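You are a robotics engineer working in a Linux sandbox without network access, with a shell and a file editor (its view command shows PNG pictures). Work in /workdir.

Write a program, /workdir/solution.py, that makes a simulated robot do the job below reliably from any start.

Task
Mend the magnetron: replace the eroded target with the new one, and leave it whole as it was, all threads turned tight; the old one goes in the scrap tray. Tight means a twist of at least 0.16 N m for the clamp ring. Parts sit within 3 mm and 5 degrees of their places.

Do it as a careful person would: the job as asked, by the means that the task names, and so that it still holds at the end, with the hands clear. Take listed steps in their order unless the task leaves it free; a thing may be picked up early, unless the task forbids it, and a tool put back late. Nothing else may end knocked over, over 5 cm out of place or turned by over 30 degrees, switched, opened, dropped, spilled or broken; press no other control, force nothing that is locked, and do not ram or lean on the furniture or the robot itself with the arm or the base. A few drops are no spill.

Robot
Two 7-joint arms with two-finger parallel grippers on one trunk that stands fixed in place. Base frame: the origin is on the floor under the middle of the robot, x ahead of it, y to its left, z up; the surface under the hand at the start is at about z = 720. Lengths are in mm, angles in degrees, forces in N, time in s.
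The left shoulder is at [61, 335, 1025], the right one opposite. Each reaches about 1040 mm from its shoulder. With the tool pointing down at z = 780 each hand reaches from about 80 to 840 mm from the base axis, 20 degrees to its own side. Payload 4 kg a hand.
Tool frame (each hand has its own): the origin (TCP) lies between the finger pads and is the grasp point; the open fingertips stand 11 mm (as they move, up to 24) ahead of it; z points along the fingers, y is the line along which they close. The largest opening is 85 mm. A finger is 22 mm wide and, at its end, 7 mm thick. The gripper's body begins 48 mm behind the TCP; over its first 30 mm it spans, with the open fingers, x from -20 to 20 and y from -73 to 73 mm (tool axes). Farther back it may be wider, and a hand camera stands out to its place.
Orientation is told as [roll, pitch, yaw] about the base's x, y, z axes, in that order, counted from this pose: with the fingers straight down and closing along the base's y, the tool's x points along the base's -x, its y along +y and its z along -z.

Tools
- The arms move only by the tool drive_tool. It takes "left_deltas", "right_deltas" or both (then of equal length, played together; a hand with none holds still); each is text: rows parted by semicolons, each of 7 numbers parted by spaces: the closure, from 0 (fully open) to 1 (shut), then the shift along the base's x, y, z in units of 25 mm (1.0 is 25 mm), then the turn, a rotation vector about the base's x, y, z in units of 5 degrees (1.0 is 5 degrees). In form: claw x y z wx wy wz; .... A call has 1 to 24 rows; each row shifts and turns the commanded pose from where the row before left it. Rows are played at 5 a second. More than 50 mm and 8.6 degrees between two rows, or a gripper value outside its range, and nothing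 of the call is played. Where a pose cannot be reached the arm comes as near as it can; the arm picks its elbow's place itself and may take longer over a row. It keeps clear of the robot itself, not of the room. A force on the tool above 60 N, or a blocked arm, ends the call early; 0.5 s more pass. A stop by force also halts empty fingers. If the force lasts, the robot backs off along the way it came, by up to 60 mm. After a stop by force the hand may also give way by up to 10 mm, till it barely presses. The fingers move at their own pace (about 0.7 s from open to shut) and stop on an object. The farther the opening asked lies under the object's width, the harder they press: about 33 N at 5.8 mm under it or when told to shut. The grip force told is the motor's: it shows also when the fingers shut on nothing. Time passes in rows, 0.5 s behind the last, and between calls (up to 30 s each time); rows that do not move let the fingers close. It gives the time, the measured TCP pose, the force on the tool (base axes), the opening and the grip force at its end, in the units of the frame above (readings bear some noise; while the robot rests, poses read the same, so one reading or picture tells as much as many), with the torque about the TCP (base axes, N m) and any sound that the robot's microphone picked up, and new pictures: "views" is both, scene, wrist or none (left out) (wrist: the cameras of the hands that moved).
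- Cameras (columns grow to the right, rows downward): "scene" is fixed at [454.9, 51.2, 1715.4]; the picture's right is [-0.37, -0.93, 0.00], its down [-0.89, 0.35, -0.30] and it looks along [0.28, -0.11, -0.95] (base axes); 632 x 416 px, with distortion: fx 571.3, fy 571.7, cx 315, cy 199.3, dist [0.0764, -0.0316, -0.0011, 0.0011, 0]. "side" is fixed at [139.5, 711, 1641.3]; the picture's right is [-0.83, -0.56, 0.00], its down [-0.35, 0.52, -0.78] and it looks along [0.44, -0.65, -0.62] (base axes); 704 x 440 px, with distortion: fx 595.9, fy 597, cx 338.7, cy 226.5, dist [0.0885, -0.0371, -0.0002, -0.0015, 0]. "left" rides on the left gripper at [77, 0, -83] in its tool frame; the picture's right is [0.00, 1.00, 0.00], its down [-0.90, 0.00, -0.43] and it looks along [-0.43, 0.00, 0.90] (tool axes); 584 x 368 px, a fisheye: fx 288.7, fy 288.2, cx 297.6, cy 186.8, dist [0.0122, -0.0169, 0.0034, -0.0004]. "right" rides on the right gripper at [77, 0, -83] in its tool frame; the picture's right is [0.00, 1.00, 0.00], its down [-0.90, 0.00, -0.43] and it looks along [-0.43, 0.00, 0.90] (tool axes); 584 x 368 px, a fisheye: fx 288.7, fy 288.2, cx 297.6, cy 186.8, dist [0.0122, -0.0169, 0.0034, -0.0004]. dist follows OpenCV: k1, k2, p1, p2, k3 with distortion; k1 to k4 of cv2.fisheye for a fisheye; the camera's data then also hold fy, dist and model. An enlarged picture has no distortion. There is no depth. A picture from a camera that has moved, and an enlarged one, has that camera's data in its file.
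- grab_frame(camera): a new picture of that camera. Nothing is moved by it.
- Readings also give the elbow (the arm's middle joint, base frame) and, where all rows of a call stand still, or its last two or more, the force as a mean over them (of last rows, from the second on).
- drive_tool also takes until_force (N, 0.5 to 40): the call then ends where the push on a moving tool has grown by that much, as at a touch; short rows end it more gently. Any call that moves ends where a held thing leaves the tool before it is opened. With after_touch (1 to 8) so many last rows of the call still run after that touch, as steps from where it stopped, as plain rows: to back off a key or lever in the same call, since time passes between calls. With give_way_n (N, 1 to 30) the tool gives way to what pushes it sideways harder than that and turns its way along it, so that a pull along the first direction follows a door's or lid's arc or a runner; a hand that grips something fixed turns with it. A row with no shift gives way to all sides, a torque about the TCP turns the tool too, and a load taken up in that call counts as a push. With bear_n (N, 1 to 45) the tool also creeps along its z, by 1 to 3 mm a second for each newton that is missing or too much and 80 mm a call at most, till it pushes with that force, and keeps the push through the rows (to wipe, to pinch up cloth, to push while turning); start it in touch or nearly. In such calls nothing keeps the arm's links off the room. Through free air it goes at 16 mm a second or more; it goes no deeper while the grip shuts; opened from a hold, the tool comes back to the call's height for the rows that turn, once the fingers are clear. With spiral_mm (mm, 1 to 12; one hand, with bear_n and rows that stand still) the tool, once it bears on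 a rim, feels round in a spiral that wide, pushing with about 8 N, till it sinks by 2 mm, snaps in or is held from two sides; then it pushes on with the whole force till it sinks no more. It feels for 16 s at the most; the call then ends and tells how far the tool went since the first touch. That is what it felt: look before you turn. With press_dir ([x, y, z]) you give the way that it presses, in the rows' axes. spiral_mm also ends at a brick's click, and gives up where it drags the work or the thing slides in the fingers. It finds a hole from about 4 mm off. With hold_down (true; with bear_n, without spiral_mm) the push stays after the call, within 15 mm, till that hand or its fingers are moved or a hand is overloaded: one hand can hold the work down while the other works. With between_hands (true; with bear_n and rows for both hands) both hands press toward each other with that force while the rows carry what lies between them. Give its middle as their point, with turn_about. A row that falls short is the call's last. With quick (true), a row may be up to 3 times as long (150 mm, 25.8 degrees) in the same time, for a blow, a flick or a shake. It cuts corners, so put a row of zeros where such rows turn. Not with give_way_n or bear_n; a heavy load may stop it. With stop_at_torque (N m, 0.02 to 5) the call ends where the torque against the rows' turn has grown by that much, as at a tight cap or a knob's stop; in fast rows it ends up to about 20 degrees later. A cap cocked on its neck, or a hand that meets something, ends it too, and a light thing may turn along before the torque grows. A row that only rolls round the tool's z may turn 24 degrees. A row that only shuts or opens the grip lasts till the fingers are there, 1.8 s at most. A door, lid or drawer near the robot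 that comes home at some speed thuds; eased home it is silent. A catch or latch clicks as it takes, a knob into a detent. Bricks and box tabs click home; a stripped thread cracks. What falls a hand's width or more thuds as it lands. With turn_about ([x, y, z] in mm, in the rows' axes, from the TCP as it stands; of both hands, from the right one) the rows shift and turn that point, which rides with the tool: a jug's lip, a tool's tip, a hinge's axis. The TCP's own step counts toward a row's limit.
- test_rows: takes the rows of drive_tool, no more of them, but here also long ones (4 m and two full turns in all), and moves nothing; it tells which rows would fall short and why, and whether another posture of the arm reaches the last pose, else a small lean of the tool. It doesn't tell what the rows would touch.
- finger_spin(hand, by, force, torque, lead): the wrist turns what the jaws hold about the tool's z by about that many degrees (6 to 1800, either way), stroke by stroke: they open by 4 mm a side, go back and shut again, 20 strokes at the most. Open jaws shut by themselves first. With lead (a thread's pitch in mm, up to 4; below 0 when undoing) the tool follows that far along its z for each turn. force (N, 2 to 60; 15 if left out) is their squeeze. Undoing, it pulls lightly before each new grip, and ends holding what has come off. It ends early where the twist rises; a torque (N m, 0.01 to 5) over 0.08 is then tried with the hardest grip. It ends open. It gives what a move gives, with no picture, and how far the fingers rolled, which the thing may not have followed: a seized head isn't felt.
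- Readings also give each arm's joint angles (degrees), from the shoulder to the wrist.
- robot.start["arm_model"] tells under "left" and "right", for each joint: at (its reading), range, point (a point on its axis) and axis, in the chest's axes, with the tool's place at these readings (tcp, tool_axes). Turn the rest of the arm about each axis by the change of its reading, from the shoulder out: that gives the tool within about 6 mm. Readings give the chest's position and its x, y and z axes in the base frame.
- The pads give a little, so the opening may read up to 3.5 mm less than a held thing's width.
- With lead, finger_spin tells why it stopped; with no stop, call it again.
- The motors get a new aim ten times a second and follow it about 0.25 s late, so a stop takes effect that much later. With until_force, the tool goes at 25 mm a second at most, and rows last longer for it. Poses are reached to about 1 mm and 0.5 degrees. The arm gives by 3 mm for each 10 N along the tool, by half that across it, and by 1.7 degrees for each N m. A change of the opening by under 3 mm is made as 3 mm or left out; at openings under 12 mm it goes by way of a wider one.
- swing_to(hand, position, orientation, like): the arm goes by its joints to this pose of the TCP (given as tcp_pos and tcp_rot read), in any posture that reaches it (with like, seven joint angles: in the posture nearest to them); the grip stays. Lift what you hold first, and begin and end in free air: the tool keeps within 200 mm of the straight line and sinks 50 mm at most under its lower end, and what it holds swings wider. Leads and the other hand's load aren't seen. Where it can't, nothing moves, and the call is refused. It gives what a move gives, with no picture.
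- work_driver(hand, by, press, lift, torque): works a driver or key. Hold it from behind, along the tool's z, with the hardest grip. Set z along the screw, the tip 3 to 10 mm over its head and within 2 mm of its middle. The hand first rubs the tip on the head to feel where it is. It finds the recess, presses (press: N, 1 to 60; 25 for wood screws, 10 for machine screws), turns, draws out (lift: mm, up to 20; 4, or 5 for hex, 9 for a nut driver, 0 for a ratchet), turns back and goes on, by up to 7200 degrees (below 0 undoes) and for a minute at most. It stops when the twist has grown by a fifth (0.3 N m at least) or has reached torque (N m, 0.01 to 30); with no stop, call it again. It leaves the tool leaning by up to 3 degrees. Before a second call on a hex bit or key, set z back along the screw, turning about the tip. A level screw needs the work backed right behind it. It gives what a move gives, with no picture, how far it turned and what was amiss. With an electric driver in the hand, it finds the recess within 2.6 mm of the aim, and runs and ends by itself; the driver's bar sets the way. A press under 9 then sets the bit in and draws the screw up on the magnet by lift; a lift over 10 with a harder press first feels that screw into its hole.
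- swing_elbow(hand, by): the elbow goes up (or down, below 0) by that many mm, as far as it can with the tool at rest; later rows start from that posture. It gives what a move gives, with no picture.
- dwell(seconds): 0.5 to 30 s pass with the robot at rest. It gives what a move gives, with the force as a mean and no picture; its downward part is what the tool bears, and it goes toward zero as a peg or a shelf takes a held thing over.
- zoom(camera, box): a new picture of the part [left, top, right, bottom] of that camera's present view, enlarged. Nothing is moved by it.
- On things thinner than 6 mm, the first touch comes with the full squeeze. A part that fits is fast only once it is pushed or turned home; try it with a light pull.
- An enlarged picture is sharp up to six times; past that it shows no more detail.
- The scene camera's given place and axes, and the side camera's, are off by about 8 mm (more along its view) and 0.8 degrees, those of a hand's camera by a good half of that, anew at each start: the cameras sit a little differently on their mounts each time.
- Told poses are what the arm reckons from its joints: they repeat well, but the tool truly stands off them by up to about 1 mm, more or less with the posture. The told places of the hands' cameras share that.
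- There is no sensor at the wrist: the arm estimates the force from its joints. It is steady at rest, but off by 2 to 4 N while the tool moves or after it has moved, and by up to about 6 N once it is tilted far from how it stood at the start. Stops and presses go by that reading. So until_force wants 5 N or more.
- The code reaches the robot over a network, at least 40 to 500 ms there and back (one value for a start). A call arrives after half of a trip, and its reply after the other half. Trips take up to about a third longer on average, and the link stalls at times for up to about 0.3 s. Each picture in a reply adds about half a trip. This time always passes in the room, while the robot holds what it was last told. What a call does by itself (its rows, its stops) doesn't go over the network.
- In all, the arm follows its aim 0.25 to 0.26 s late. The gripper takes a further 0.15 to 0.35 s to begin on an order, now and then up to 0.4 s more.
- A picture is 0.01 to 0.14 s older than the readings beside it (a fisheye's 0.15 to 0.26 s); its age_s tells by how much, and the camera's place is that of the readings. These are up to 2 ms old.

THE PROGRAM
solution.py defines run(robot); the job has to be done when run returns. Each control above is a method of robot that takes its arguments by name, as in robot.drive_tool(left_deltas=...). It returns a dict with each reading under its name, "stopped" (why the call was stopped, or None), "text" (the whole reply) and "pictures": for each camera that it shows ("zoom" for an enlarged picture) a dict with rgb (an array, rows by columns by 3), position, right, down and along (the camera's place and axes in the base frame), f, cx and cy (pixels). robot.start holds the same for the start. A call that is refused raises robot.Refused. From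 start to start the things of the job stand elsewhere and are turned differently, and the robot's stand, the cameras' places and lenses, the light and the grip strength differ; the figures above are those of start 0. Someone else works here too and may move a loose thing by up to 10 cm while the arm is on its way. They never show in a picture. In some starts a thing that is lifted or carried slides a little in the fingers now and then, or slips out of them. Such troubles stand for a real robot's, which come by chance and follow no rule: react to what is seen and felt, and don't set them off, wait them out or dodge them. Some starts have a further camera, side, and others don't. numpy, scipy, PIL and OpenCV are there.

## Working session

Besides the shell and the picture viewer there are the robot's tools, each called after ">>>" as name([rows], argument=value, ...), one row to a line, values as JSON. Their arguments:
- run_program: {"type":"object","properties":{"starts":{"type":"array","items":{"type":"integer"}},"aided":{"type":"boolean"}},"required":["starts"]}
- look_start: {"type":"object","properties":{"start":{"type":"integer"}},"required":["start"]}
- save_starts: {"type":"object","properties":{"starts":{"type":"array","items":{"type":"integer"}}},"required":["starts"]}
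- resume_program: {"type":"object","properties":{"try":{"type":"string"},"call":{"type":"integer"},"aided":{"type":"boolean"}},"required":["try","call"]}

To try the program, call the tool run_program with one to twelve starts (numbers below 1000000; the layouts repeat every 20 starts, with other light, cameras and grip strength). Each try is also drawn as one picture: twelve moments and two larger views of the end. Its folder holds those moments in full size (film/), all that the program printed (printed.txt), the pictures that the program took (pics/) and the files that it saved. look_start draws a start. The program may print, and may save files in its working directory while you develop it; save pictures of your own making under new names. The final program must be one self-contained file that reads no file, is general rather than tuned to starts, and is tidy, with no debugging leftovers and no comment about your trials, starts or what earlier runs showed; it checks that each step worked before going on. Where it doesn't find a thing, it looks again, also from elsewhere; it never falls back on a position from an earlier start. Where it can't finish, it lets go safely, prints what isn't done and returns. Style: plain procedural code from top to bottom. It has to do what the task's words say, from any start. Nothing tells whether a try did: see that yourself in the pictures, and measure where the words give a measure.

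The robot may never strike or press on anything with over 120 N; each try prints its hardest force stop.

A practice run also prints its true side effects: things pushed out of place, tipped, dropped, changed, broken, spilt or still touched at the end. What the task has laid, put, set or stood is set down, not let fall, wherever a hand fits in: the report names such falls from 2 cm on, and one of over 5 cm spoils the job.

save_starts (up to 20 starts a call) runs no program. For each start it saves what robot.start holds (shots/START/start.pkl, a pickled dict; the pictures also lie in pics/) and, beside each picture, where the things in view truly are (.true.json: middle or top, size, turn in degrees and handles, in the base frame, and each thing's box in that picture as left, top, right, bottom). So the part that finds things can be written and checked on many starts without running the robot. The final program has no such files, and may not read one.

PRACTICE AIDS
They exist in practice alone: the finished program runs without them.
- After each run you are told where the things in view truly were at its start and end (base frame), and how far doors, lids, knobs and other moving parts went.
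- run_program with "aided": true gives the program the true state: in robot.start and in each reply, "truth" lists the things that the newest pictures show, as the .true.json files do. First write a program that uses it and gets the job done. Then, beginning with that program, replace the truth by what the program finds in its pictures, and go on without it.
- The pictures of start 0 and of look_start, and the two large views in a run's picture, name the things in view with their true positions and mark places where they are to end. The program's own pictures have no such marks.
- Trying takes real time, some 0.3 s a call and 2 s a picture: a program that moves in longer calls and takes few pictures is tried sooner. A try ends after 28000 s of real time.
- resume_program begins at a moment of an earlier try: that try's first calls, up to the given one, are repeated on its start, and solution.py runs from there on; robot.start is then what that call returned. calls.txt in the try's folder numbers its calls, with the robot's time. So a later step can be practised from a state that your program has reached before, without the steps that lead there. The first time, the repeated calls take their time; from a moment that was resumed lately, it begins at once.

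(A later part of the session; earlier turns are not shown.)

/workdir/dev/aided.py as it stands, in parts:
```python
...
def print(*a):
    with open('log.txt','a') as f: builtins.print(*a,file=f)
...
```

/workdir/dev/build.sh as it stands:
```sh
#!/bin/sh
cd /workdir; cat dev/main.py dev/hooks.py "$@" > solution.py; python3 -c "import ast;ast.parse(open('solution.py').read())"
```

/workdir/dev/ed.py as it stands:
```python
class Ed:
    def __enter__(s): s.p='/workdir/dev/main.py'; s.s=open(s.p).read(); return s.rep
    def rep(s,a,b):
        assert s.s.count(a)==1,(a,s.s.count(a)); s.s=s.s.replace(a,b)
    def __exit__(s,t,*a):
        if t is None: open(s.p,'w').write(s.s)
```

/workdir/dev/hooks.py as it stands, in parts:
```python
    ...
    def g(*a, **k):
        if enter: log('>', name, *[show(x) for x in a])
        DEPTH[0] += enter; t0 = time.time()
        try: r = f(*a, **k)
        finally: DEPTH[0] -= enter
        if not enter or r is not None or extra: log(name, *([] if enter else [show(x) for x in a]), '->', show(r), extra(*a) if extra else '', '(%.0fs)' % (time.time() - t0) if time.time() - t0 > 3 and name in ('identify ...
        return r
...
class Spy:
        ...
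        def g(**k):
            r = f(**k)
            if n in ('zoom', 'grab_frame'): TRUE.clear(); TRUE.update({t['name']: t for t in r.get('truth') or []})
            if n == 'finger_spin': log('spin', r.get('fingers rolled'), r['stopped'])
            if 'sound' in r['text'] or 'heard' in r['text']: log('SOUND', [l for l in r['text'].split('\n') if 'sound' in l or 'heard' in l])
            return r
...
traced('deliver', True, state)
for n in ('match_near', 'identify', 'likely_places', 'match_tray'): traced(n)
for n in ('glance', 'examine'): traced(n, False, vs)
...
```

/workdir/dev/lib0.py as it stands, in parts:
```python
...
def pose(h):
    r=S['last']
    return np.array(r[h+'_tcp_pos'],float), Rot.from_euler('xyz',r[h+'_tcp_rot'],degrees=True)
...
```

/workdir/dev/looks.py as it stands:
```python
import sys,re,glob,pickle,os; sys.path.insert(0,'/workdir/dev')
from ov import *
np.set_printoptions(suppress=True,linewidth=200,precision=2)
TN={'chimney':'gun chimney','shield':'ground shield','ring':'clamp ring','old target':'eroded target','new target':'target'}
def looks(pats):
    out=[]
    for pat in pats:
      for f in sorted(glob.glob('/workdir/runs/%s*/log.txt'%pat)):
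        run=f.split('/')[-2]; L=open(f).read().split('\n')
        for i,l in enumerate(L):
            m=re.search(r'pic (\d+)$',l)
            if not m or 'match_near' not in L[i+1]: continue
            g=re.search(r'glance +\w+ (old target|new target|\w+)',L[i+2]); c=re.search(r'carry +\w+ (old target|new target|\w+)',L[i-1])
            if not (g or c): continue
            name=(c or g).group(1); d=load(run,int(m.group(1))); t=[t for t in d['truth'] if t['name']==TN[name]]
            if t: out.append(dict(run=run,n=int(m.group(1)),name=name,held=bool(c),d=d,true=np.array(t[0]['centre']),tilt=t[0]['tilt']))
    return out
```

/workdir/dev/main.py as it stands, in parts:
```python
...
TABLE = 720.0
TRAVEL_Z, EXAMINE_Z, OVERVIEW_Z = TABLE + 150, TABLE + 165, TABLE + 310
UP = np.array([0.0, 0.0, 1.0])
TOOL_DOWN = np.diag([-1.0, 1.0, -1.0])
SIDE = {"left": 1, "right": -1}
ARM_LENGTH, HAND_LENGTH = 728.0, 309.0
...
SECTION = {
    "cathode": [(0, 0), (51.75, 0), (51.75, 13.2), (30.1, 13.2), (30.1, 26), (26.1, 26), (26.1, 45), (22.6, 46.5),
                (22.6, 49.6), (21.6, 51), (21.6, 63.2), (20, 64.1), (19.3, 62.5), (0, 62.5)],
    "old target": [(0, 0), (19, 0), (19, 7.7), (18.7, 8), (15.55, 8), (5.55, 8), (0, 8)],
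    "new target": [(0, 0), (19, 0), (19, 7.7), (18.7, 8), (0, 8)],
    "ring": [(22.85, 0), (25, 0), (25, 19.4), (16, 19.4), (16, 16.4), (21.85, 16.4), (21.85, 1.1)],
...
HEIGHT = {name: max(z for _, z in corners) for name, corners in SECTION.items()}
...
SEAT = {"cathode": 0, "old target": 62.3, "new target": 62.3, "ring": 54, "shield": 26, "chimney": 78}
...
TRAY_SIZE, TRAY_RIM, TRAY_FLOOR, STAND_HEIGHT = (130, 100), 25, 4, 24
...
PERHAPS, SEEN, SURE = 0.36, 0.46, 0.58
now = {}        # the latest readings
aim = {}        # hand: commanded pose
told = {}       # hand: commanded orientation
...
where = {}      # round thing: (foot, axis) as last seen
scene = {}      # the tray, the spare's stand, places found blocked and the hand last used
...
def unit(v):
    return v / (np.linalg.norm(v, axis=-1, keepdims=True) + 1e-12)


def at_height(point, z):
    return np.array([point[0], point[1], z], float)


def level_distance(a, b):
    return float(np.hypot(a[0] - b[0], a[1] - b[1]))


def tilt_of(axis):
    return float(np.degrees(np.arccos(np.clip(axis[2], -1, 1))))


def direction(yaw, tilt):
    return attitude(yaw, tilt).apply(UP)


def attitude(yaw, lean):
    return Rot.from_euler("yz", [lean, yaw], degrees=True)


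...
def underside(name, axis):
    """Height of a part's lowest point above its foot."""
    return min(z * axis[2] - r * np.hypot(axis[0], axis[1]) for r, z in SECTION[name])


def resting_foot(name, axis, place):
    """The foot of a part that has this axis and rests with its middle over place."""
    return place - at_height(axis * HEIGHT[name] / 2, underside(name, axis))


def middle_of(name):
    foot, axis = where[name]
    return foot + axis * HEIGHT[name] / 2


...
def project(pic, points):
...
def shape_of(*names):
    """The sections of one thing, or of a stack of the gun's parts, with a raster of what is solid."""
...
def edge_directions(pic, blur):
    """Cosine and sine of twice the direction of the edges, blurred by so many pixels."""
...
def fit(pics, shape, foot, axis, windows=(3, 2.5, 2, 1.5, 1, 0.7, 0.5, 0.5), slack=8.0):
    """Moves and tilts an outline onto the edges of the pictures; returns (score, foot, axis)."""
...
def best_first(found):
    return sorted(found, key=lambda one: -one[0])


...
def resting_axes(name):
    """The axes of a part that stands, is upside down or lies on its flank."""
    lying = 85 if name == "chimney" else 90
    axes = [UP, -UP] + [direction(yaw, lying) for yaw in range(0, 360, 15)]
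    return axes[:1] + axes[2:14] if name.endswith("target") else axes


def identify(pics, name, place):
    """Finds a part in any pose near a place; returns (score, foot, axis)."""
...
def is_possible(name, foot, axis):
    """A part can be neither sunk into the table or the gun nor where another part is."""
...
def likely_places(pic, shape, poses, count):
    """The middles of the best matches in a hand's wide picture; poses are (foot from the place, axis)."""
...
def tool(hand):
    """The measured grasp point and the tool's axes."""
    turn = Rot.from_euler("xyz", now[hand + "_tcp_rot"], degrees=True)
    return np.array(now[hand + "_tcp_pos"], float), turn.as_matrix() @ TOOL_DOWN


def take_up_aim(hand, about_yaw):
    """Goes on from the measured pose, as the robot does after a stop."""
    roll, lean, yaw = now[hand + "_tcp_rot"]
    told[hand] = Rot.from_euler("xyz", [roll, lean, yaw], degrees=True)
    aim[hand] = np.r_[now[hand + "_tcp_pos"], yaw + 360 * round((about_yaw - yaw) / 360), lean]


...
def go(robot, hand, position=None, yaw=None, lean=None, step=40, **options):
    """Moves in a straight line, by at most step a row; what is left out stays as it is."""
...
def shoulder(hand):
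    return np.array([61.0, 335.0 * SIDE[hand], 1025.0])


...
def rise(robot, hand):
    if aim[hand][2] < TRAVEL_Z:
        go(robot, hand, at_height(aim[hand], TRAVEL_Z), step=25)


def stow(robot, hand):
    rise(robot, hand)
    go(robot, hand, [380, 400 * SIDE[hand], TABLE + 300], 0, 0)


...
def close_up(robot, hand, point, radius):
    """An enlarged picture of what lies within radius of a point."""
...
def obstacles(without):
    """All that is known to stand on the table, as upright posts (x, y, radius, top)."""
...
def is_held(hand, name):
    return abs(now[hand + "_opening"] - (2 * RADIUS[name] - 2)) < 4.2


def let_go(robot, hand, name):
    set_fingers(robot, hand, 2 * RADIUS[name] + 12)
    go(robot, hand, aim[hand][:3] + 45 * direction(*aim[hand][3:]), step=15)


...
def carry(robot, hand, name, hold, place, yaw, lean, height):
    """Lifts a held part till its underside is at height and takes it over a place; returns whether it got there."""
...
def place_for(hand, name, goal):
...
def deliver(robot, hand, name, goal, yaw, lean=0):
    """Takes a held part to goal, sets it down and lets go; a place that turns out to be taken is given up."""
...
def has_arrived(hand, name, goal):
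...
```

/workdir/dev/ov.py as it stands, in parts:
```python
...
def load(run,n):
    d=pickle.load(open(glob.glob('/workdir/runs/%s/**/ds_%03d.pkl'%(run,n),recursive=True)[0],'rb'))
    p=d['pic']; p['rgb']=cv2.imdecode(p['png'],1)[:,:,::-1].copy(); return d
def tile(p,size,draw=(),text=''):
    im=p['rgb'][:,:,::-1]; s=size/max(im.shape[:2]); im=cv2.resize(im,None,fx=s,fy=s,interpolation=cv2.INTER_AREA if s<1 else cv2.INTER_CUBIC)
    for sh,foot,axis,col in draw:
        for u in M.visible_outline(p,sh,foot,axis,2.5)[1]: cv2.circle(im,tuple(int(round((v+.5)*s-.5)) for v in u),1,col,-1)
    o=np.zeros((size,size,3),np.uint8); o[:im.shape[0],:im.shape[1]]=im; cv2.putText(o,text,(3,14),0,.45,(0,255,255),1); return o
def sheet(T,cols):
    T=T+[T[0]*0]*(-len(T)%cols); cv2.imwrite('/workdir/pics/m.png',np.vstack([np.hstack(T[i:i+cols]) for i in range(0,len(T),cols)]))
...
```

```bash
cd /workdir && cat > dev/u3.py <<'E'
from looks import *
L=[l for l in looks(['015','016','017']) if l['tilt']<1 and not (l['run'][:3]=='015' and l['n']>24)]
R={}
for l in L:
    name=l['name']; pic=l['d']['pic']; H=M.HEIGHT[name]
    r={'new target':(3,16),'old target':(16.7,17.8),'ring':(18,23),'chimney':(26,27),'shield':(23,28)}[name]; z={'shield':52}.get(name,H)
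    a=np.linspace(0,6.28,60); rr=np.random.uniform(*r,60); P=l['true']+np.c_[rr*np.cos(a),rr*np.sin(a),0*a+z-H/2]
    u=np.round(M.project(pic,P)).astype(int); u=u[(u>=0).all(1)&(u<584).all(1)]
    if len(u)<50: continue
    hsv=cv2.cvtColor(pic['rgb'].astype(np.float32)/255,cv2.COLOR_RGB2HSV)[u[:,1],u[:,0]]
    R.setdefault(name,[]).append(np.median(hsv,0))
for k,v in R.items(): print(k,len(v)); print(np.percentile(v,[0,5,50,95,100],axis=0).T)
# tray and mats in all saved start pictures
import json
T=[]
for f in sorted(glob.glob('/workdir/runs/01[167]*/ds_*.pkl'))[::3]:
    d=pickle.load(open(f,'rb')); t=[t for t in d['truth'] or [] if t['name']=='scrap tray']
    if not t: continue
    p=d['pic']; rgb=cv2.imdecode(p['png'],1)[:,:,::-1]; hsv=cv2.cvtColor(rgb.astype(np.float32)/255,cv2.COLOR_RGB2HSV)
    P=np.array(t[0]['centre'])+np.c_[np.random.uniform(-40,40,(200,2)),np.zeros(200)-8]; u=np.round(M.project(p,P)).astype(int); u=u[(u>=0).all(1)&(u<rgb.shape[1::-1]).all(1)]
    if len(u)<150: continue
    h=hsv[u[:,1],u[:,0]]; h[:,0]=(h[:,0]+180)%360-180; h=h[h[:,1]>.4]
    if len(h)>100: T.append(np.median(h,0))
print(len(T)); print(np.percentile(T,[0,5,50,95,100],axis=0).T)
E
cd dev && python3 u3.py
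```

```text
chimney 47
[[ 70.    72.   165.   202.1  202.68]
 [  0.03   0.05   0.09   0.14   0.15]
 [  0.18   0.23   0.3    0.42   0.69]]
shield 47
[[50.   50.   60.   70.75 76.18]
 [ 0.14  0.15  0.22  0.29  0.29]
 [ 0.19  0.2   0.3   0.34  0.37]]
ring 56
[[40.31 40.88 43.08 50.68 60.  ]
 [ 0.32  0.48  0.71  0.76  0.78]
 [ 0.27  0.31  0.42  0.94  1.  ]]
old target 42
[[21.92 22.17 23.94 26.24 26.4 ]
 [ 0.51  0.56  0.63  0.67  0.68]
 [ 0.21  0.27  0.34  0.5   0.55]]
new target 25
[[25.16 25.5  26.3  26.57 26.67]
 [ 0.63  0.71  0.76  0.79  0.81]
 [ 0.26  0.28  0.39  0.45  0.74]]
43
[[0.53 1.1  4.04 5.08 5.94]
 [0.51 0.54 0.65 0.7  0.7 ]
 [0.56 0.6  0.76 0.89 0.92]]
```

```bash
cd /workdir && PYTHONPATH=dev python3 - <<'E'
from ed import Ed
with Ed() as rep:
    rep('''RADIUS = {name''','''HUES = {"old target": (13, 42), "new target": (13, 42), "ring": (35, 63)}
RADIUS = {name''')
    rep('''            "height": max(section[:, 1].max() for section in sections)}''','''            "height": max(section[:, 1].max() for section in sections), "hues": HUES.get(names[0])}''')
    rep('''def scan(pic, shape''','''def colour_match(pic, shape, outlines, shares, blur):
    """For each outline, 1 if half of it or more runs along the shape's colour, else less."""
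    if not shape["hues"]:
        return np.ones(len(outlines))
    key = shape["hues"], max(1, round(blur))
    if key not in pic:
        hue, saturation, _ = cv2.split(cv2.cvtColor(pic["rgb"].astype(np.float32), cv2.COLOR_RGB2HSV))
        is_coloured = (hue > shape["hues"][0]) & (hue < shape["hues"][1]) & (saturation > 0.25)
        pic[key] = np.minimum(1, 4 * cv2.GaussianBlur(is_coloured.astype(np.float32), (0, 0), key[1]))
    return np.minimum(1, 2 * cv2.remap(pic[key], outlines.astype(np.float32), None, cv2.INTER_LINEAR) @ shares)


def scan(pic, shape''')
    rep('''    fields = edge_directions(pic, 0.5 * step * pic["f"] / np.linalg.norm(foot - pic["position"]))
    cos2, sin2 = (cv2.remap(field, shifted, None, cv2.INTER_LINEAR) for field in fields)
''','''    blur = 0.5 * step * pic["f"] / np.linalg.norm(foot - pic["position"])
    cos2, sin2 = (cv2.remap(field, shifted, None, cv2.INTER_LINEAR) for field in edge_directions(pic, blur))
''')
    rep('''    return scores.max(), foot''','''    scores *= colour_match(pic, shape, shifted, shares, blur)
    return scores.max(), foot''')
    rep('''            scores.append(match @ shares)
''','''            scores.append(match @ shares * colour_match(pic, shape, pixels[None], shares, 3)[0])
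''')
E
cat > dev/u2b.py <<'E'
from looks import *
L=[l for l in looks(['015','016','017']) if l['tilt']<8 and not (l['run'][:3]=='015' and l['n']>24) and l['name'] in('old target','new target','ring')]
def S1(pic,sh,foot,axis,radius,rises,step=1.0,K=4,pen=.008):
    G=M.best_first(M.scan(pic,sh,foot+r*M.UP,axis,radius,step) for r in np.arange(rises[0],rises[-1]+.1,2))
    F=[M.fit([pic],sh,*g[1:],windows=(1.2,1,.7,.5,.5),slack=3) for g in G[:K]]+[M.fit([pic],sh,*g[1:]) for g in G[:2]]
    return max(F,key=lambda f:f[0]-pen*np.degrees(np.arccos(min(1,f[2]@axis))))
sym=[(0, 0), (18.7,0),(19, 0.3), (19, 7.7), (18.7, 8), (0, 8)]; top=M.SECTION['new target']
for sec in (top,sym):
    M.SECTION['old target']=M.SECTION['new target']=sec
    rng=np.random.default_rng(0); R={}
    for l in L*2:
        name=l['name']; sh=M.shape_of(name); H=M.HEIGHT[name]; pic=l['d']['pic']
        tf=l['true']-[0,0,H/2]
        if np.linalg.norm(l['d']['where'][name][0]-tf)>25: continue
        foot=tf+rng.uniform(-1,1,3)*[5,5,4]
        s,f,a=S1(pic,sh,foot,M.UP,12,(-6,0,6)); e=f+a*H/2-l['true']
        R.setdefault((name,l['held']),[]).append([s,np.linalg.norm(e[:2]),abs(e[2]),abs(M.tilt_of(a)-l['tilt'])])
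        if np.linalg.norm(e)>2.8 or abs(M.tilt_of(a)-l['tilt'])>2.5: print('  ',l['run'],l['n'],name,l['held'],'%.2f'%s,e,'%.1f'%M.tilt_of(a),l['tilt'])
    for k,v in sorted(R.items()): v=np.array(v); print(k,len(v),'min s %.2f'%v[:,0].min(),v.mean(0),v.max(0))
    for n in (25,26,27):
        d=load('017_start22',n); s,f,a=S1(d['pic'],M.shape_of('new target'),np.array([600.5,109.4,782.3]),M.UP,12,(-6,0,6)); print('empty',s,f,M.tilt_of(a))
E
cd dev && python3 u2b.py
```

```text
   017_start23 23 old target False 0.70 [-5.14 -0.44  5.8 ] 5.7 0
   017_start24 22 old target False 0.69 [-1.61 -0.16  2.37] 2.0 0
   017_start26 23 old target False 0.57 [ 2.66 -0.2  -1.07] 0.8 0
   017_start29 31 old target False 0.66 [-0.32 -3.36  2.31] 1.0 0
   017_start29 33 old target False 0.66 [-0.06 -2.56  1.34] 0.3 0
   017_start23 23 old target False 0.70 [-5.05 -0.43  5.65] 5.9 0
   017_start24 22 old target False 0.69 [-1.6  -0.16  2.34] 1.9 0
   017_start26 23 old target False 0.57 [ 2.55 -0.21 -1.28] 1.2 0
   017_start29 31 old target False 0.67 [-0.39 -3.36  2.35] 1.2 0
('new target', False) 34 min s 0.61 [0.71 0.76 0.27 0.73] [0.75 2.43 0.76 1.2 ]
('new target', True) 18 min s 0.67 [0.72 0.72 0.45 0.49] [0.76 1.51 1.09 1.27]
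('old target', False) 84 min s 0.57 [0.67 1.06 1.13 1.01] [0.75 5.16 5.8  5.88]
('ring', False) 96 min s 0.53 [0.66 0.76 0.18 0.21] [0.75 2.5  0.69 0.52]
('ring', True) 16 min s 0.64 [0.69 0.7  0.63 0.25] [0.74 2.02 1.17 0.42]
empty 0.6044308223892726 [599.66 100.56 788.51] 1.045007632622078
empty 0.5856699015173034 [599.78 105.69 784.63] 0.8955136538717208
empty 0.4868531315432248 [592.27 108.66 791.24] 3.0341599429477295
   015_start20 22 old target False 0.64 [-1.84  0.05  2.25] 1.7 0
   016_start20 22 old target False 0.65 [-1.9   0.07  2.51] 2.1 0
   017_start23 23 old target False 0.64 [-1.95 -0.5   3.04] 2.0 0
   017_start24 22 old target False 0.67 [-1.84 -0.18  2.64] 1.8 0
   017_start26 18 old target False 0.69 [-1.69 -0.52  2.25] 1.3 0
   017_start26 20 old target False 0.68 [-1.96 -0.44  3.11] 2.0 0
   017_start26 23 old target False 0.57 [ 2.76 -0.21 -0.94] 0.9 0
   017_start29 31 old target False 0.65 [-0.27 -3.89  3.08] 1.2 0
   017_start30 22 old target False 0.69 [-2.59 -1.46  2.86] 1.8 0
   015_start20 22 old target False 0.64 [-1.83  0.04  2.23] 1.7 0
   016_start20 22 old target False 0.65 [-1.9   0.07  2.53] 2.1 0
   016_start21 18 old target False 0.68 [-1.34  0.81  2.74] 2.3 0
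   017_start23 22 old target False 0.66 [-1.45 -0.22  2.48] 1.3 0
   017_start23 23 old target False 0.64 [-1.96 -0.43  3.08] 2.0 0
   017_start24 22 old target False 0.65 [-1.78 -0.15  2.49] 1.4 0
   017_start25 18 old target False 0.64 [-1.77 -0.28  2.24] 2.1 0
   017_start26 20 old target False 0.68 [-2.   -0.45  3.17] 2.1 0
   017_start26 23 old target False 0.58 [ 2.58 -0.22 -1.31] 1.3 0
   017_start29 31 old target False 0.67 [-0.4  -3.77  2.93] 1.8 0
   017_start30 22 old target False 0.68 [-2.   -1.52  2.08] 1.3 0
('new target', False) 34 min s 0.58 [0.69 0.85 0.63 0.55] [0.74 2.38 1.54 1.75]
('new target', True) 18 min s 0.65 [0.71 0.94 0.89 0.45] [0.75 1.66 1.69 1.11]
('old target', False) 84 min s 0.57 [0.66 1.3  1.58 0.97] [0.72 3.89 3.17 2.26]
('ring', False) 96 min s 0.53 [0.66 0.76 0.18 0.21] [0.75 2.5  0.69 0.52]
('ring', True) 16 min s 0.64 [0.69 0.7  0.63 0.25] [0.74 2.02 1.17 0.42]
empty 0.5890355040760961 [599.74  99.41 790.21] 2.815546490457287
empty 0.5583035113867019 [599.83 105.96 784.15] 1.1647098362153905
empty 0.5305476694169213 [596.16 108.83 788.53] 6.545233470680349
```

```bash
cd /workdir && PYTHONPATH=dev python3 - <<'E'
from ed import Ed
with Ed() as rep:
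    # ---- matching
    rep('''def best_first(found):
    return sorted(found, key=lambda one: -one[0])


def match_near(pic, shape, foot, axis, radius, rises=(0,)):
    """Fits a shape whose pose is roughly known."""
    guesses = best_first(scan(pic, shape, foot + rise * UP, axis, radius, 1.5) for rise in rises)
    return best_first(fit([pic], shape, *guess[1:]) for guess in guesses[:3])[0]
''','''def best_first(found):
    """Sorts matches by their scores; of two that are nearly as good, the one that stands straight comes first."""
    return sorted(found, key=lambda one: min(0.05, 0.008 * tilt_of(abs(one[2]))) - one[0])


def match_near(pics, shape, foot, axis, radius, rise):
    """Fits a shape that is within radius sideways and rise upward or downward of a pose."""
    guesses = best_first(scan(pics[-1], shape, foot + z * UP, axis, radius, 1.0) for z in range(-rise, rise + 1, 2))
    close_fits = [fit(pics, shape, *guess[1:], windows=(1.2, 1, 0.7, 0.5, 0.5), slack=3) for guess in guesses[:4]]
    return best_first(close_fits + [fit(pics, shape, *guess[1:]) for guess in guesses[:2]])[0]
''')
    rep('''    axes = [UP, -UP] + [direction(yaw, lying) for yaw in range(0, 360, 15)]
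    return axes[:1] + axes[2:14] if name.endswith("target") else axes
''','''    return [UP, -UP] + [direction(yaw, lying) for yaw in range(0, 360, 15)]
''')
    rep('''            guesses = best_first(scan(pic, shape, resting_foot(name, axis, floor), axis, 40, 2.5)
                                 for axis in axes for floor in floors)
            fits = best_first(fit([pic], shape, *guess[1:]) for guess in guesses[:12])
            found += [fit(pics, shape, *one[1:]) for one in fits[:4]]
        found = best_first(one for one in found if is_possible(name, *one[1:]))
''','''            guesses = possible(name, [scan(pic, shape, resting_foot(name, axis, floor), axis, 40, 2.5)
                                      for axis in axes for floor in floors])
            fits = possible(name, [fit([pic], shape, *guess[1:]) for guess in guesses[:12]])
            found += [fit(pics, shape, *one[1:]) for one in fits[:4]]
        for _, foot, axis in possible(name, found)[:1]:
            if tilt_of(abs(axis)) < 15:
                found.append(match_near(pics, shape, foot, np.sign(axis[2]) * UP, 8, 6))
        found = possible(name, found)
''')
    rep('''def is_possible(name, foot, axis):
    """A part can be neither sunk into the table or the gun nor where another part is."""
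    middle = foot + axis * HEIGHT[name] / 2
    lowest = foot[2] + underside(name, axis) - TABLE
    if level_distance(middle, where["cathode"][0]) < 15:
        return lowest > SEAT[name] - 3
    others = [other for other in where if other != name]
    return lowest > -8 and all(np.linalg.norm(middle - middle_of(other)) > 20 for other in others)
''','''def possible(name, found):
    """The matches, best first, that are neither sunk into the table or the gun nor where another part is."""
    kept = []
    for score, foot, axis in found:
        middle, lowest = foot + axis * HEIGHT[name] / 2, foot[2] + underside(name, axis) - TABLE
        if level_distance(middle, where["cathode"][0]) < 25:
            is_free = lowest > SEAT[name] - 3
        else:
            is_free = all(np.linalg.norm(middle - middle_of(other)) > 20 for other in where if other != name)
        if is_free and lowest > -8:
            kept.append((score, foot, axis))
    return best_first(kept)
''')
    rep('''    return best_first(found)[0]


# ---------------------------------------------------------------- moving''','''    return max(found, key=lambda one: one[0])


# ---------------------------------------------------------------- moving''')
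    rep('''    for dx in range(-36, 400, 72):
        for dy in range(-396, 397, 72):
            place = at_height(pic["position"] + [dx, dy, 0], TABLE)
            above_fingers = project(pic, place)[1] < 0.66 * len(pic["rgb"])
            if above_fingers:
''','''    for dx in range(-396, 397, 72):
        for dy in range(-396, 397, 72):
            place = at_height(pic["position"] + [dx, dy, 0], TABLE)
            if 0.1 < project(pic, place)[1] / len(pic["rgb"]) < 0.66:
''')
    rep('''match_near(close, shape, at_height(place, TABLE), UP, 12, (-8, 0, 8))''','''match_near([close], shape, at_height(place, TABLE), UP, 12, 10)''')
    rep('''        score, foot, axis = match_near(close_up(robot, hand, gun + half * UP, 80), shape, gun, UP, 24, (-10, -5, 0, 5, 10))
''','''        score, foot, axis = match_near([close_up(robot, hand, gun + half * UP, 80)], shape, gun, UP, 24, 12)
''')
    rep('''    """Looks whether a standing part is about where it was last seen."""
    foot, axis = where[name]
    if tilt_of(axis) > 10:
        return False
''','''    """Looks whether a part stands straight, about where it was last seen; on the gun it has to be centred."""
    foot, axis = where[name]
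    if tilt_of(axis) > 10:
        return False
''')
    rep('''    score, foot, axis = match_near(pic, shape_of(name), foot, axis, 12, (-4, 0, 4))
    if score > SEEN and is_possible(name, foot, axis):
        where[name] = foot, axis
        return True
    return False
''','''    for score, foot, axis in possible(name, [match_near([pic], shape_of(name), foot, UP, 12, 6)]):
        if score > SEEN and tilt_of(axis) < 3 and not 2.5 < level_distance(foot, where["cathode"][0]) < 40:
            where[name] = foot, axis
            return True
    return False
''')
    rep('''match_near(pic, shape_of(name), *where[name], 9, (-9, -6, -3, 0, 3))''','''match_near([pic], shape_of(name), where[name][0] - 2 * UP, UP, 9, 6)''')
    # ---- posture
    rep('''ARM_LENGTH, HAND_LENGTH = 728.0, 309.0
''','''ARM_LENGTH, HAND_LENGTH = 728.0, 309.0
ELBOW_OUT = [-70, 30, -80, 95, 28, 80, 140]
''')
    rep('''def stow(robot, hand):
    rise(robot, hand)
    go(robot, hand, [380, 400 * SIDE[hand], TABLE + 300], 0, 0)
''','''def stow(robot, hand):
    """Takes a hand to its own side, into the posture from which it reaches and turns best."""
    place, yaw = [420.0, 430.0 * SIDE[hand], TABLE + 330], 30.0 * SIDE[hand]
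    rise(robot, hand)
    go(robot, hand, place, yaw, 0)
    if abs(np.subtract(now[hand + "_joint angles"], ELBOW_OUT)).max() > 30:
        now.update(robot.swing_to(hand=hand, position=place, orientation=[0, 0, yaw], like=ELBOW_OUT))
        take_up_aim(hand, yaw)


def within_wrist(hand, point, yaw):
    """The yaw nearest to this one that the wrist allows over a point."""
    x, y, _ = point - shoulder(hand)
    outward = np.degrees(np.arctan2(y, x)) * SIDE[hand]
    return float(np.clip(yaw * SIDE[hand], outward + 12, outward + 305)) * SIDE[hand]


def is_at(hand, point):
    """Whether the hand is near a point and turned as it was told."""
    position, axes = tool(hand)
    return np.linalg.norm(position - point) < 12 and abs(axes - told[hand].as_matrix() @ TOOL_DOWN).max() < 0.1
''')
    rep('''    if level_distance(point, aim[hand]) > 20 or abs(aim[hand][4]) > 3:
        rise(robot, hand)
        if go(robot, hand, at_height(point, max(z, TRAVEL_Z)), yaw, 0):
            raise RuntimeError("the %s arm met something on its way" % hand)
    go(robot, hand, point, yaw, 0, step=25)
''','''    yaw = within_wrist(hand, point, yaw)
    for is_first_attempt in (True, False):
        if level_distance(point, aim[hand]) > 20 or abs(aim[hand][4]) > 3:
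            rise(robot, hand)
            if go(robot, hand, at_height(point, max(z, TRAVEL_Z)), yaw, 0):
                raise RuntimeError("the %s arm met something on its way" % hand)
        go(robot, hand, point, yaw, 0, step=25)
        if not is_first_attempt or is_at(hand, point):
            return
        stow(robot, hand)
''')
    rep('''        grips = [(yaw * SIDE[hand], 0) for yaw in range(0, 180, 10)]
    else:
        bearing = np.degrees(np.arctan2(axis[1], axis[0]))
        yaws = [bearing + turn for turn in range(-360, 361, 180) if -5 <= (bearing + turn) * SIDE[hand] <= 275]
''','''        grips = [(within_wrist(hand, foot, 0) + turn * SIDE[hand], 0) for turn in range(0, 180, 10)]
    else:
        bearing = np.degrees(np.arctan2(axis[1], axis[0]))
        yaws = [yaw for yaw in bearing + np.arange(-360, 361, 180) if yaw == within_wrist(hand, foot, yaw)]
''')
    rep('''    axis, posts = where[name][1], obstacles(name)
    if np.hypot(axis[0], axis[1]) < 0.06:''','''    (foot, axis), posts = where[name], obstacles(name)
    if tilt_of(abs(axis)) < 5:''')
    rep('''    if np.linalg.norm(above - tool(hand)[0]) > 10:
''','''    if not is_at(hand, above):
''')
    # ---- setting down
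    rep('''    rim_height = 1.2 if''','''    rim_height = 0.6 if''')
    rep('''        if not carry(robot, hand, name, hold, place, yaw, lean, height):''','''        if not carry(robot, hand, name, hold, place, within_wrist(hand, place, yaw), lean, height):''')
E
grep -n "def deliver" -A75 dev/main.py | sed -n 1,5p >/dev/null; sed -i "s/for n in ('match_near', 'identify', 'likely_places', 'match_tray'): traced(n)/for n in ('match_near', 'identify', 'likely_places', 'match_tray'): traced(n)\ntraced('stow', False, lambda r, h: now[h + '_joint angles'])/" dev/hooks.py
cat > dev/u4.py <<'E'
from looks import *
import time
def setup(d):
    M.where.clear(); M.where.update(d['where']); M.scene.clear(); M.scene.update(d['scene'])
for run,ns,name,place in [('017_start22',(21,22),'new target',(589.5,-59,750)),('017_start22',(26,27),'new target',(598.7,101.9,785)),('017_start22',(26,27),'new target',(625,130,785)),('017_start22',(29,),'new target',(648,153.5,724)),('017_start22',(30,),'new target',(591,-50,748)),('017_start27',(34,35),'new target',(646,63,790)),('017_start28',(25,26),'new target',(591,-210,747))]:
    D=[load(run,n) for n in ns]; setup(D[0]); t0=time.time()
    s,f,a=M.identify([d['pic'] for d in D],name,np.array(place,float)); t=[t for t in D[-1]['truth'] if t['name']==TN[name]]
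    print(run,ns,'%.2f'%s,f+a*4,'%.1f'%M.tilt_of(a),t and (t[0]['centre'],t[0]['tilt']),'%.0fs'%(time.time()-t0))
d=load('017_start22',28); setup(d); name='new target'; t0=time.time()
print(M.likely_places(d['pic'],M.shape_of(name),[(M.resting_foot(name,a,np.zeros(3)),a) for a in M.resting_axes(name)],8),time.time()-t0)
E
cd dev; python3 u4.py
```

```text
017_start22 (21, 22) 0.48 [590.47 -60.62 748.52] 179.5 ([590.0, -60.0, 748.0], 0) 2s
017_start22 (26, 27) 0.39 [599.76 102.   792.85] 161.5 ([644.0, 153.0, 732.0], 152) 5s
017_start22 (26, 27) 0.40 [599.5  102.41 793.19] 148.9 ([644.0, 153.0, 732.0], 152) 3s
017_start22 (29,) 0.60 [646.99 154.63 726.95] 153.3 ([644.0, 153.0, 732.0], 152) 2s
017_start22 (30,) 0.00 [ 535.23 -106.42  730.25] 180.0 ([644.0, 153.0, 732.0], 152) 1s
017_start27 (34, 35) 0.49 [648.89  60.23 786.52] 2.7 ([650.0, 60.0, 786.0], 0) 3s
017_start28 (25, 26) 0.62 [ 590.01 -209.44  748.66] 1.5 ([590.0, -210.0, 748.0], 0) 1s
[array([605.98, 243.53, 724.  ]), array([647.98, 156.53, 724.  ]), array([569.98, 204.53, 724.  ]), array([605.98, 102.53, 724.  ]), array([560.98, 294.53, 739.  ]), array([608.98, 138.53, 739.  ]), array([809.98, -65.47, 739.  ]), array([ 686.98, -329.47,  739.  ])] 1.3916749954223633
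```

```bash
cd /workdir/dev && cat > u5.py <<'E'
from looks import *
T=[]
for run,ns,foot in [('017_start22',(21,22),(590,-60,744)),('017_start27',(34,35),(650,60,782.3)),('017_start28',(25,26),(590,-210,744))]:
    for n in ns:
        d=load(run,n); sh=M.shape_of('new target'); s,f,a=M.match_near([d['pic']],sh,np.array(foot,float),M.UP,3,2); print(run,n,'%.2f'%s,f-foot,'%.1f'%M.tilt_of(a),d['pic']['f'])
        p=d['pic']; u=M.project(p,f+4*a).astype(int); q=dict(p,rgb=p['rgb'][u[1]-90:u[1]+90,u[0]-90:u[0]+90],cx=p['cx']-u[0]+90,cy=p['cy']-u[1]+90)
        T.append(tile(q,400,[(sh,f,a,(0,255,0))],run+' %d'%n))
sheet(T,3)
E
python3 u5.py; grep -h "calibrate ->" ../runs/017_start2[278]/log.txt
```

```text
017_start22 21 0.69 [ 0.27  1.71 -0.78] 1.5 703.3
017_start22 22 0.68 [ 0.68 -0.68  0.61] 1.5 699.1
017_start27 34 0.60 [-1.18  1.26  2.36] 2.4 569.3
017_start27 35 0.50 [-2.21  0.09  1.83] 0.7 572.5
017_start28 25 0.68 [ 0.22 -0.17 -1.25] 1.5 714.2
017_start28 26 0.69 [ 0.42  0.49 -0.22] 2.3 710.3
  23.2 calibrate -> None shift [-1.2  1.5  4.0] rot [-2.0  4.0  0.0] gun [600.5 109.4 720.0] 
 369.4   calibrate -> None shift [-0.9 -1.1 -6.7] rot [-5.0 13.0 -0.0] gun [599.5 110.0 720.0] 
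  28.7 calibrate -> None shift [0.6 2.4 4.9] rot [-3.0  3.0  0.0] gun [650.1  60.5 720.0] 
  64.5 calibrate -> None shift [ 3.8  0.9 -7.7] rot [ 3.0  0.0 -0.0] gun [649.7  60.2 720.0] 
  27.1 calibrate -> None shift [ 3.0  0.3 -8.7] rot [-2.0 -2.0 -0.0] gun [599.1 -41.0 720.0] 
  64.2 calibrate -> None shift [-0.6  2.4 -4.0] rot [ 1.0  1.0 -0.0] gun [601.4 -40.3 720.0] 
```

View /workdir/pics/m.png

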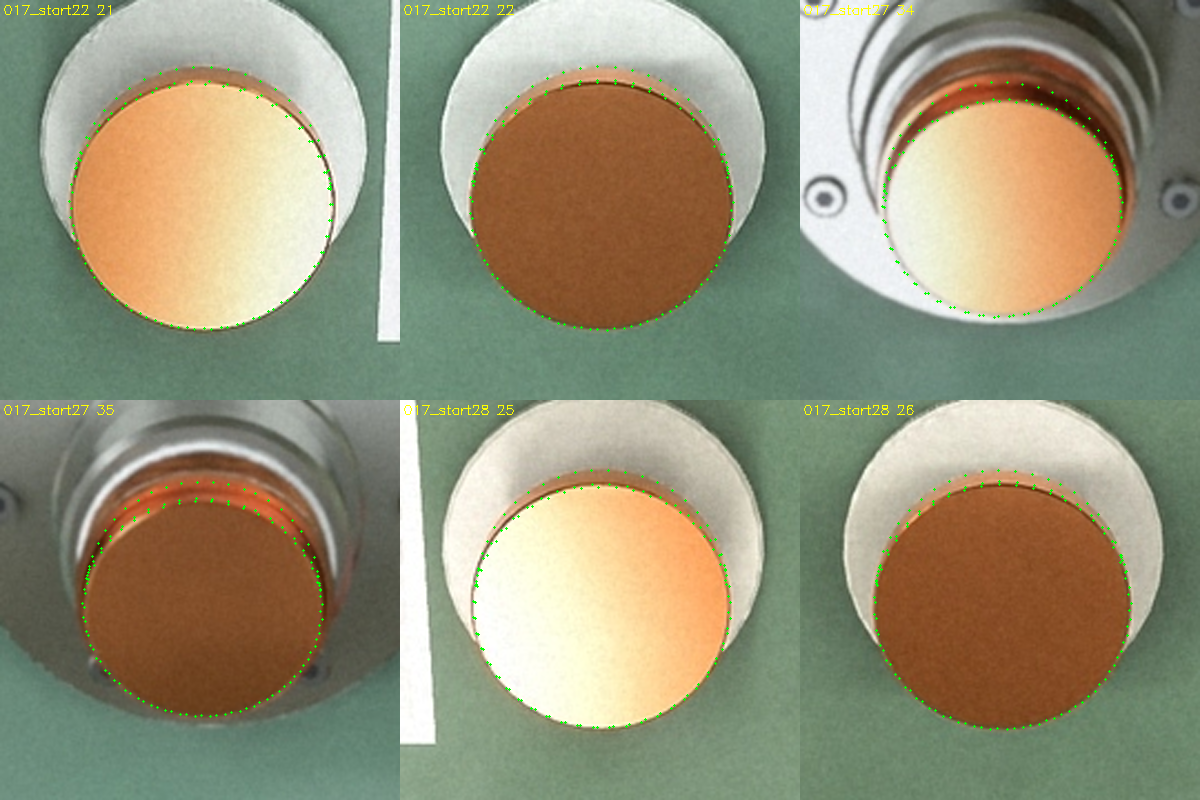

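```bash
cd /workdir && PYTHONPATH=dev python3 - <<'E'
from ed import Ed
with Ed() as rep:
    rep('''        is_coloured = (hue > shape["hues"][0]) & (hue < shape["hues"][1]) & (saturation > 0.25)
''','''        is_glare = pic["rgb"][..., 0] > 243
        is_coloured = (hue > shape["hues"][0]) & (hue < shape["hues"][1]) & (saturation > 0.25) | is_glare
''')
    rep('''def fit(pics, shape, foot, axis, windows=(3, 2.5, 2, 1.5, 1, 0.7, 0.5, 0.5), slack=8.0):''','''def fit(pics, shape, foot, axis, windows=WIDE_WINDOWS, slack=8.0):''')
    rep('''windows=(1.2, 1, 0.7, 0.5, 0.5), slack=3)''','''NARROW_WINDOWS, 3)''')
    rep('''PERHAPS, SEEN, SURE = 0.36, 0.46, 0.58
''','''PERHAPS, SEEN, SURE = 0.36, 0.46, 0.58
# How far from an outline its edges are sought, round by round.
WIDE_WINDOWS, NARROW_WINDOWS = (3, 2.5, 2, 1.5, 1, 0.7, 0.5, 0.5), (1.2, 1, 0.7, 0.5, 0.5)
''')
    rep('''        found = possible(name, found)
        if found and found[0][0] > SURE:
            break
    return found[0] if found else (0.0, place, UP)
''','''        found = possible(name, found)
        if not found:
            continue
        scores = [fit([pic], shape, *found[0][1:], NARROW_WINDOWS, 0.5)[0] for pic in pics]
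        best = ((min if name in DISCS else np.mean)(scores), *found[0][1:])
        if best[0] > SURE:
            break
    return best


def settled(pics, name, foot, axis):
    """A disc's height and tilt are hard to see: one that is near enough is taken to lie flat on its support."""
    if name not in DISCS:
        return foot, axis
    if axis[2] < 0:
        foot, axis = foot + axis * HEIGHT[name], -axis
    if level_distance(foot, where["cathode"][0]) < 25:
        support = TABLE + SEAT[name]
    elif is_in_tray(foot):
        support = TABLE + TRAY_FLOOR
    else:
        support = TABLE + STAND_HEIGHT * (foot[2] > TABLE + STAND_HEIGHT / 2)
    if tilt_of(axis) > 5 or abs(foot[2] - support) > 4:
        return foot, axis
    sight = unit(sum(unit(foot - pic["position"]) for pic in pics))
    foot = foot + sight * (support - foot[2]) / sight[2]
    return fit(pics, shape_of(name), foot, UP, NARROW_WINDOWS, np.array([2, 2, 1e-3, 1e-3, 1e-3]))[1:]
''')
    rep('''    found = []
    for axes in (resting_axes''','''    found, best = [], (0.0, place, UP)
    for axes in (resting_axes''')
    rep('''WHOLE_GUN = [''','''DISCS = ["old target", "new target"]
WHOLE_GUN = [''')
    rep('''# ---------------------------------------------------------------- finding outlines''','''def is_in_tray(point):
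    middle, yaw = scene["tray"]
    return (abs(attitude(-yaw, 0).apply(point - middle)[:2]) < np.array(TRAY_SIZE) / 2 - 10).all()


# ---------------------------------------------------------------- finding outlines''')
    rep('''        if score > SEEN and tilt_of(axis) < 3 and not 2.5 < level_distance(foot, where["cathode"][0]) < 40:
''','''        foot, axis = settled([pic], name, foot, axis)
        if score > SEEN and tilt_of(axis) < 3 and not 2 < level_distance(foot, where["cathode"][0]) < 40:
''')
    rep('''        is_either_way_up = name.endswith("target") and axis[2] < 0
        where[name] = (foot + axis * HEIGHT[name], -axis) if is_either_way_up else (foot, axis)
''','''        where[name] = settled(pics, name, foot, axis)
''')
    rep('''0.6 if name.endswith("target") else''','''0.6 if name in DISCS else''')
    rep('''    foot, axis = where[name]
    if goal == "table":
        return tilt_of(axis) < 3 and abs(foot[2] - TABLE) < 2.5 and level_distance(foot, scene["tray"][0]) > 70
    place = place_for(hand, name, goal)
    if goal == "tray":
        return tilt_of(axis) < 4 and abs(foot[2] - place[2]) < 2.5 and level_distance(foot, place) < 20
    return tilt_of(axis) < 2.2 and abs(foot[2] - place[2]) < 1.4 and level_distance(foot, place) < 2.5
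''','''    foot, axis = where[name]
    if goal == "table":
        return tilt_of(axis) < 3 and abs(foot[2] - TABLE) < 2.5 and not is_in_tray(foot)
    if goal == "tray":
        return is_in_tray(middle_of(name)) and middle_of(name)[2] < TABLE + TRAY_RIM
    error = foot - place_for(hand, name, goal)
    return tilt_of(axis) < 2.2 and abs(error[2]) < 1.6 and np.hypot(*error[:2]) < (1.3 if name in DISCS else 2.5)
''')
    rep('''    """Takes a held part to goal, sets it down and lets go; a place that turns out to be taken is given up."""''','''    """Takes a held part to goal, or to a free place if that is taken, and lets go; returns whether it was set down."""''')
    rep('''    if is_held(hand, name):
        if where[name][0][2]''','''    is_set_down = is_held(hand, name)
    if is_set_down:
        if where[name][0][2]''')
    rep('''direction(0, 90)
    let_go(robot, hand, name)
''','''direction(0, 90)
    let_go(robot, hand, name)
    return is_set_down
''')
    rep('''    failed_yaws = []
    for _ in range(14):''','''    failed_yaws, has_fallen = [], False
    for _ in range(14):''')
    rep('''        if has_arrived(hand, name, goal):
            return hand''','''        if has_arrived(hand, name, goal) and not has_fallen:
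            return hand''')
    rep('''            deliver(robot, hand, name, *step)
        else:
            failed_yaws.append(yaw)
''','''            has_fallen = not deliver(robot, hand, name, *step)
        else:
            has_fallen = False
            failed_yaws.append(yaw)
''')
E
cd dev; cat >> u4.py <<'E'
for run,ns in [('017_start22',(21,22)),('017_start27',(34,35)),('017_start28',(25,26))]:
    D=[load(run,n) for n in ns]; setup(D[0]); P=[d['pic'] for d in D]; s,f,a=M.identify(P,name,M.middle_of(name)); print(M.settled(P,name,f,a))
E
python3 u4.py; cat > u6.py <<'E'
from looks import *
for l in looks(['016','017']):
    if l['name'] not in M.DISCS or l['held']: continue
    d=l['d']; M.where.clear(); M.where.update(d['where']); M.scene.update(d['scene']); g=M.where['cathode'][0]
    if M.level_distance(l['true'],g)>20: continue
    s,f,a=M.match_near([d['pic']],M.shape_of(l['name']),g+[0,0,62.3],M.UP,12,6); F,A=M.settled([d['pic']],l['name'],f,a)
    print(l['run'][-2:],l['n'],l['name'][:3],'%.2f'%s,f-g-[0,0,62.3],'%.1f'%M.tilt_of(a),'->',F-g-[0,0,62.3],'%.1f'%M.tilt_of(A),l['true']-np.round(g,-1),l['tilt'])
E
python3 u6.py
```

```text
017_start22 (21, 22) 0.26 [590.47 -60.62 748.52] 179.5 ([590.0, -60.0, 748.0], 0) 3s
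017_start22 (26, 27) 0.08 [599.76 102.   792.85] 161.5 ([644.0, 153.0, 732.0], 152) 4s
017_start22 (26, 27) 0.10 [599.5  102.41 793.19] 148.9 ([644.0, 153.0, 732.0], 152) 4s
017_start22 (29,) 0.60 [646.99 154.63 726.95] 153.3 ([644.0, 153.0, 732.0], 152) 2s
017_start22 (30,) 0.59 [550.54 -59.54 747.82] 93.9 ([644.0, 153.0, 732.0], 152) 0s
017_start27 (34, 35) 0.44 [648.89  60.23 786.52] 2.7 ([650.0, 60.0, 786.0], 0) 4s
017_start28 (25, 26) 0.60 [ 590.01 -209.44  748.66] 1.5 ([590.0, -210.0, 748.0], 0) 1s
[array([605.98, 243.53, 724.  ]), array([647.98, 156.53, 724.  ]), array([584.98, -56.47, 724.  ]), array([ 536.98, -284.47,  739.  ]), array([530.98,  87.53, 739.  ]), array([533.98, 126.53, 739.  ]), array([551.98, -41.47, 739.  ]), array([521.98,  -2.47, 724.  ])] 1.4094429016113281
(array([590.72, -60.6 , 744.  ]), array([-0.,  0.,  1.]))
(array([648.87,  60.11, 782.3 ]), array([0., 0., 1.]))
(array([ 590.18, -209.51,  744.  ]), array([-0.,  0.,  1.]))
20 22 old 0.66 [-0.92  0.09  1.5 ] 1.5 -> [0.13 0.05 0.  ] 0.0 [ 0.  0. 66.] 0
20 27 new 0.63 [-1.3  -0.03  2.31] 0.8 -> [ 0.48 -0.08  0.  ] 0.0 [ 1.  0. 66.] 0
21 18 old 0.70 [-0.74  0.3   1.23] 1.2 -> [0.06 0.28 0.  ] 0.0 [ 0.  0. 66.] 0
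21 23 new 0.71 [-0.05  0.08  0.36] 0.5 -> [0.15 0.11 0.  ] 0.0 [ 0.  0. 66.] 0
22 18 old 0.71 [-0.85  0.03  1.37] 1.1 -> [ 0.08 -0.01  0.  ] 0.0 [ 0.  0. 66.] 0
22 24 new 0.73 [ 3.1  10.05  1.56] 0.8 -> [ 3.27 11.11  0.  ] 0.0 [ 3.  8. 68.] 0
23 22 old 0.70 [-1.03 -0.16  1.57] 1.2 -> [ 0.04 -0.16  0.  ] 0.0 [ 0.  0. 66.] 0
23 23 old 0.69 [-0.81 -0.56  0.94] 0.9 -> [-0.16 -0.59  0.  ] 0.0 [ 0.  0. 66.] 0
24 22 old 0.70 [-1.74  0.31  1.85] 1.7 -> [-0.45  0.4   0.  ] 0.0 [ 0.  0. 66.] 0
24 23 old 0.70 [-0.96  0.48  0.35] 0.3 -> [-0.73  0.5   0.  ] 0.0 [ 0.  0. 66.] 0
24 28 new 0.69 [-1.22  0.11  0.76] 0.1 -> [-0.71  0.2   0.  ] 0.0 [-1.  0. 66.] 0
25 18 old 0.66 [-1.11 -0.08  0.92] 1.2 -> [-0.5  -0.14  0.  ] 0.0 [ 0.  0. 66.] 0
25 23 new 0.68 [-1.32  0.07  1.29] 1.1 -> [-0.52  0.1   0.  ] 0.0 [ 0.  0. 66.] 0
26 18 old 0.69 [-1.21 -0.18  1.49] 1.0 -> [-0.16 -0.11  0.  ] 0.0 [ 0.  0. 66.] 0
26 19 old 0.70 [-0.08 -0.47  0.55] 0.2 -> [ 0.31 -0.39  0.  ] 0.0 [ 0.  0. 66.] 0
26 20 old 0.70 [-0.44  0.23  0.79] 0.4 -> [0.1  0.29 0.  ] 0.0 [ 0.  0. 66.] 0
26 21 old 0.70 [-0.6  -0.69  0.58] 0.5 -> [-0.21 -0.55  0.  ] 0.0 [ 0.  0. 66.] 0
26 22 old 0.71 [-0.25 -0.55  0.8 ] 0.2 -> [ 0.32 -0.45  0.  ] 0.0 [ 0.  0. 66.] 0
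26 23 old 0.65 [0.53 0.32 0.45] 0.3 -> [0.26 0.35 0.  ] 0.0 [ 0.  0. 66.] 0
26 28 new 0.67 [-0.02  0.16  0.59] 0.3 -> [0.4  0.17 0.  ] 0.0 [ 0.  0. 66.] 0
27 22 old 0.71 [-0.83  0.01  1.56] 1.3 -> [ 0.27 -0.01  0.  ] 0.0 [ 0.  0. 66.] 0
27 23 old 0.72 [0.19 0.33 0.54] 0.7 -> [0.57 0.33 0.  ] 0.0 [ 0.  0. 66.] 0
27 32 new 0.64 [ 0.74 -0.07 -0.16] 1.3 -> [ 0.61 -0.11 -0.  ] 0.0 [ 1.  0. 66.] 0
27 33 new 0.61 [-0.49 -0.25  0.36] 1.2 -> [-0.38 -0.47  0.  ] 0.0 [ 0. -1. 66.] 0
28 22 old 0.70 [-1.48  0.49  1.29] 1.0 -> [-0.67  0.4   0.  ] 0.0 [ 0.  0. 66.] 0
28 28 new 0.73 [-0.37  0.34  0.05] 0.5 -> [-0.38  0.35  0.  ] 0.0 [ 0.  0. 66.] 0
29 31 old 0.71 [-0.26 -2.19  0.45] 0.1 -> [-0.29 -1.91  0.  ] 0.0 [ 0.  0. 66.] 0
29 36 new 0.72 [-1.47 -0.09 -0.62] 0.5 -> [-1.9  -0.07 -0.  ] 0.0 [ 0. -1. 66.] 0
30 22 old 0.71 [-1.57 -1.29  1.56] 1.0 -> [-0.32 -1.45  0.  ] 0.0 [ 0.  0. 66.] 0
```

```bash
cd /workdir && PYTHONPATH=dev python3 - <<'E'
from ed import Ed
with Ed() as rep:
    rep('''        is_glare = pic["rgb"][..., 0] > 243
''','')
    rep(''' > 0.25) | is_glare''',''' > 0.25)''')
    rep('''1 if half of it or more''','''1 if a third of it or more''')
    rep('''np.minimum(1, 2 * cv2.remap(''','''np.minimum(1, 3 * cv2.remap(''')
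    rep('''NARROW_WINDOWS, 0.5)[0]''','''NARROW_WINDOWS, 2)[0]''')
E
cd dev; python3 u4.py | head -7; cd ..; sh dev/build.sh
```

```text
017_start22 (21, 22) 0.26 [590.47 -60.62 748.52] 179.5 ([590.0, -60.0, 748.0], 0) 3s
017_start22 (26, 27) 0.08 [599.76 102.   792.85] 161.5 ([644.0, 153.0, 732.0], 152) 4s
017_start22 (26, 27) 0.12 [599.5  102.41 793.19] 148.9 ([644.0, 153.0, 732.0], 152) 4s
017_start22 (29,) 0.60 [646.99 154.63 726.95] 153.3 ([644.0, 153.0, 732.0], 152) 2s
017_start22 (30,) 0.00 [ 535.23 -106.42  730.25] 180.0 ([644.0, 153.0, 732.0], 152) 1s
017_start27 (34, 35) 0.46 [648.89  60.23 786.52] 2.7 ([650.0, 60.0, 786.0], 0) 4s
017_start28 (25, 26) 0.66 [ 590.01 -209.44  748.66] 1.5 ([590.0, -210.0, 748.0], 0) 1s
```

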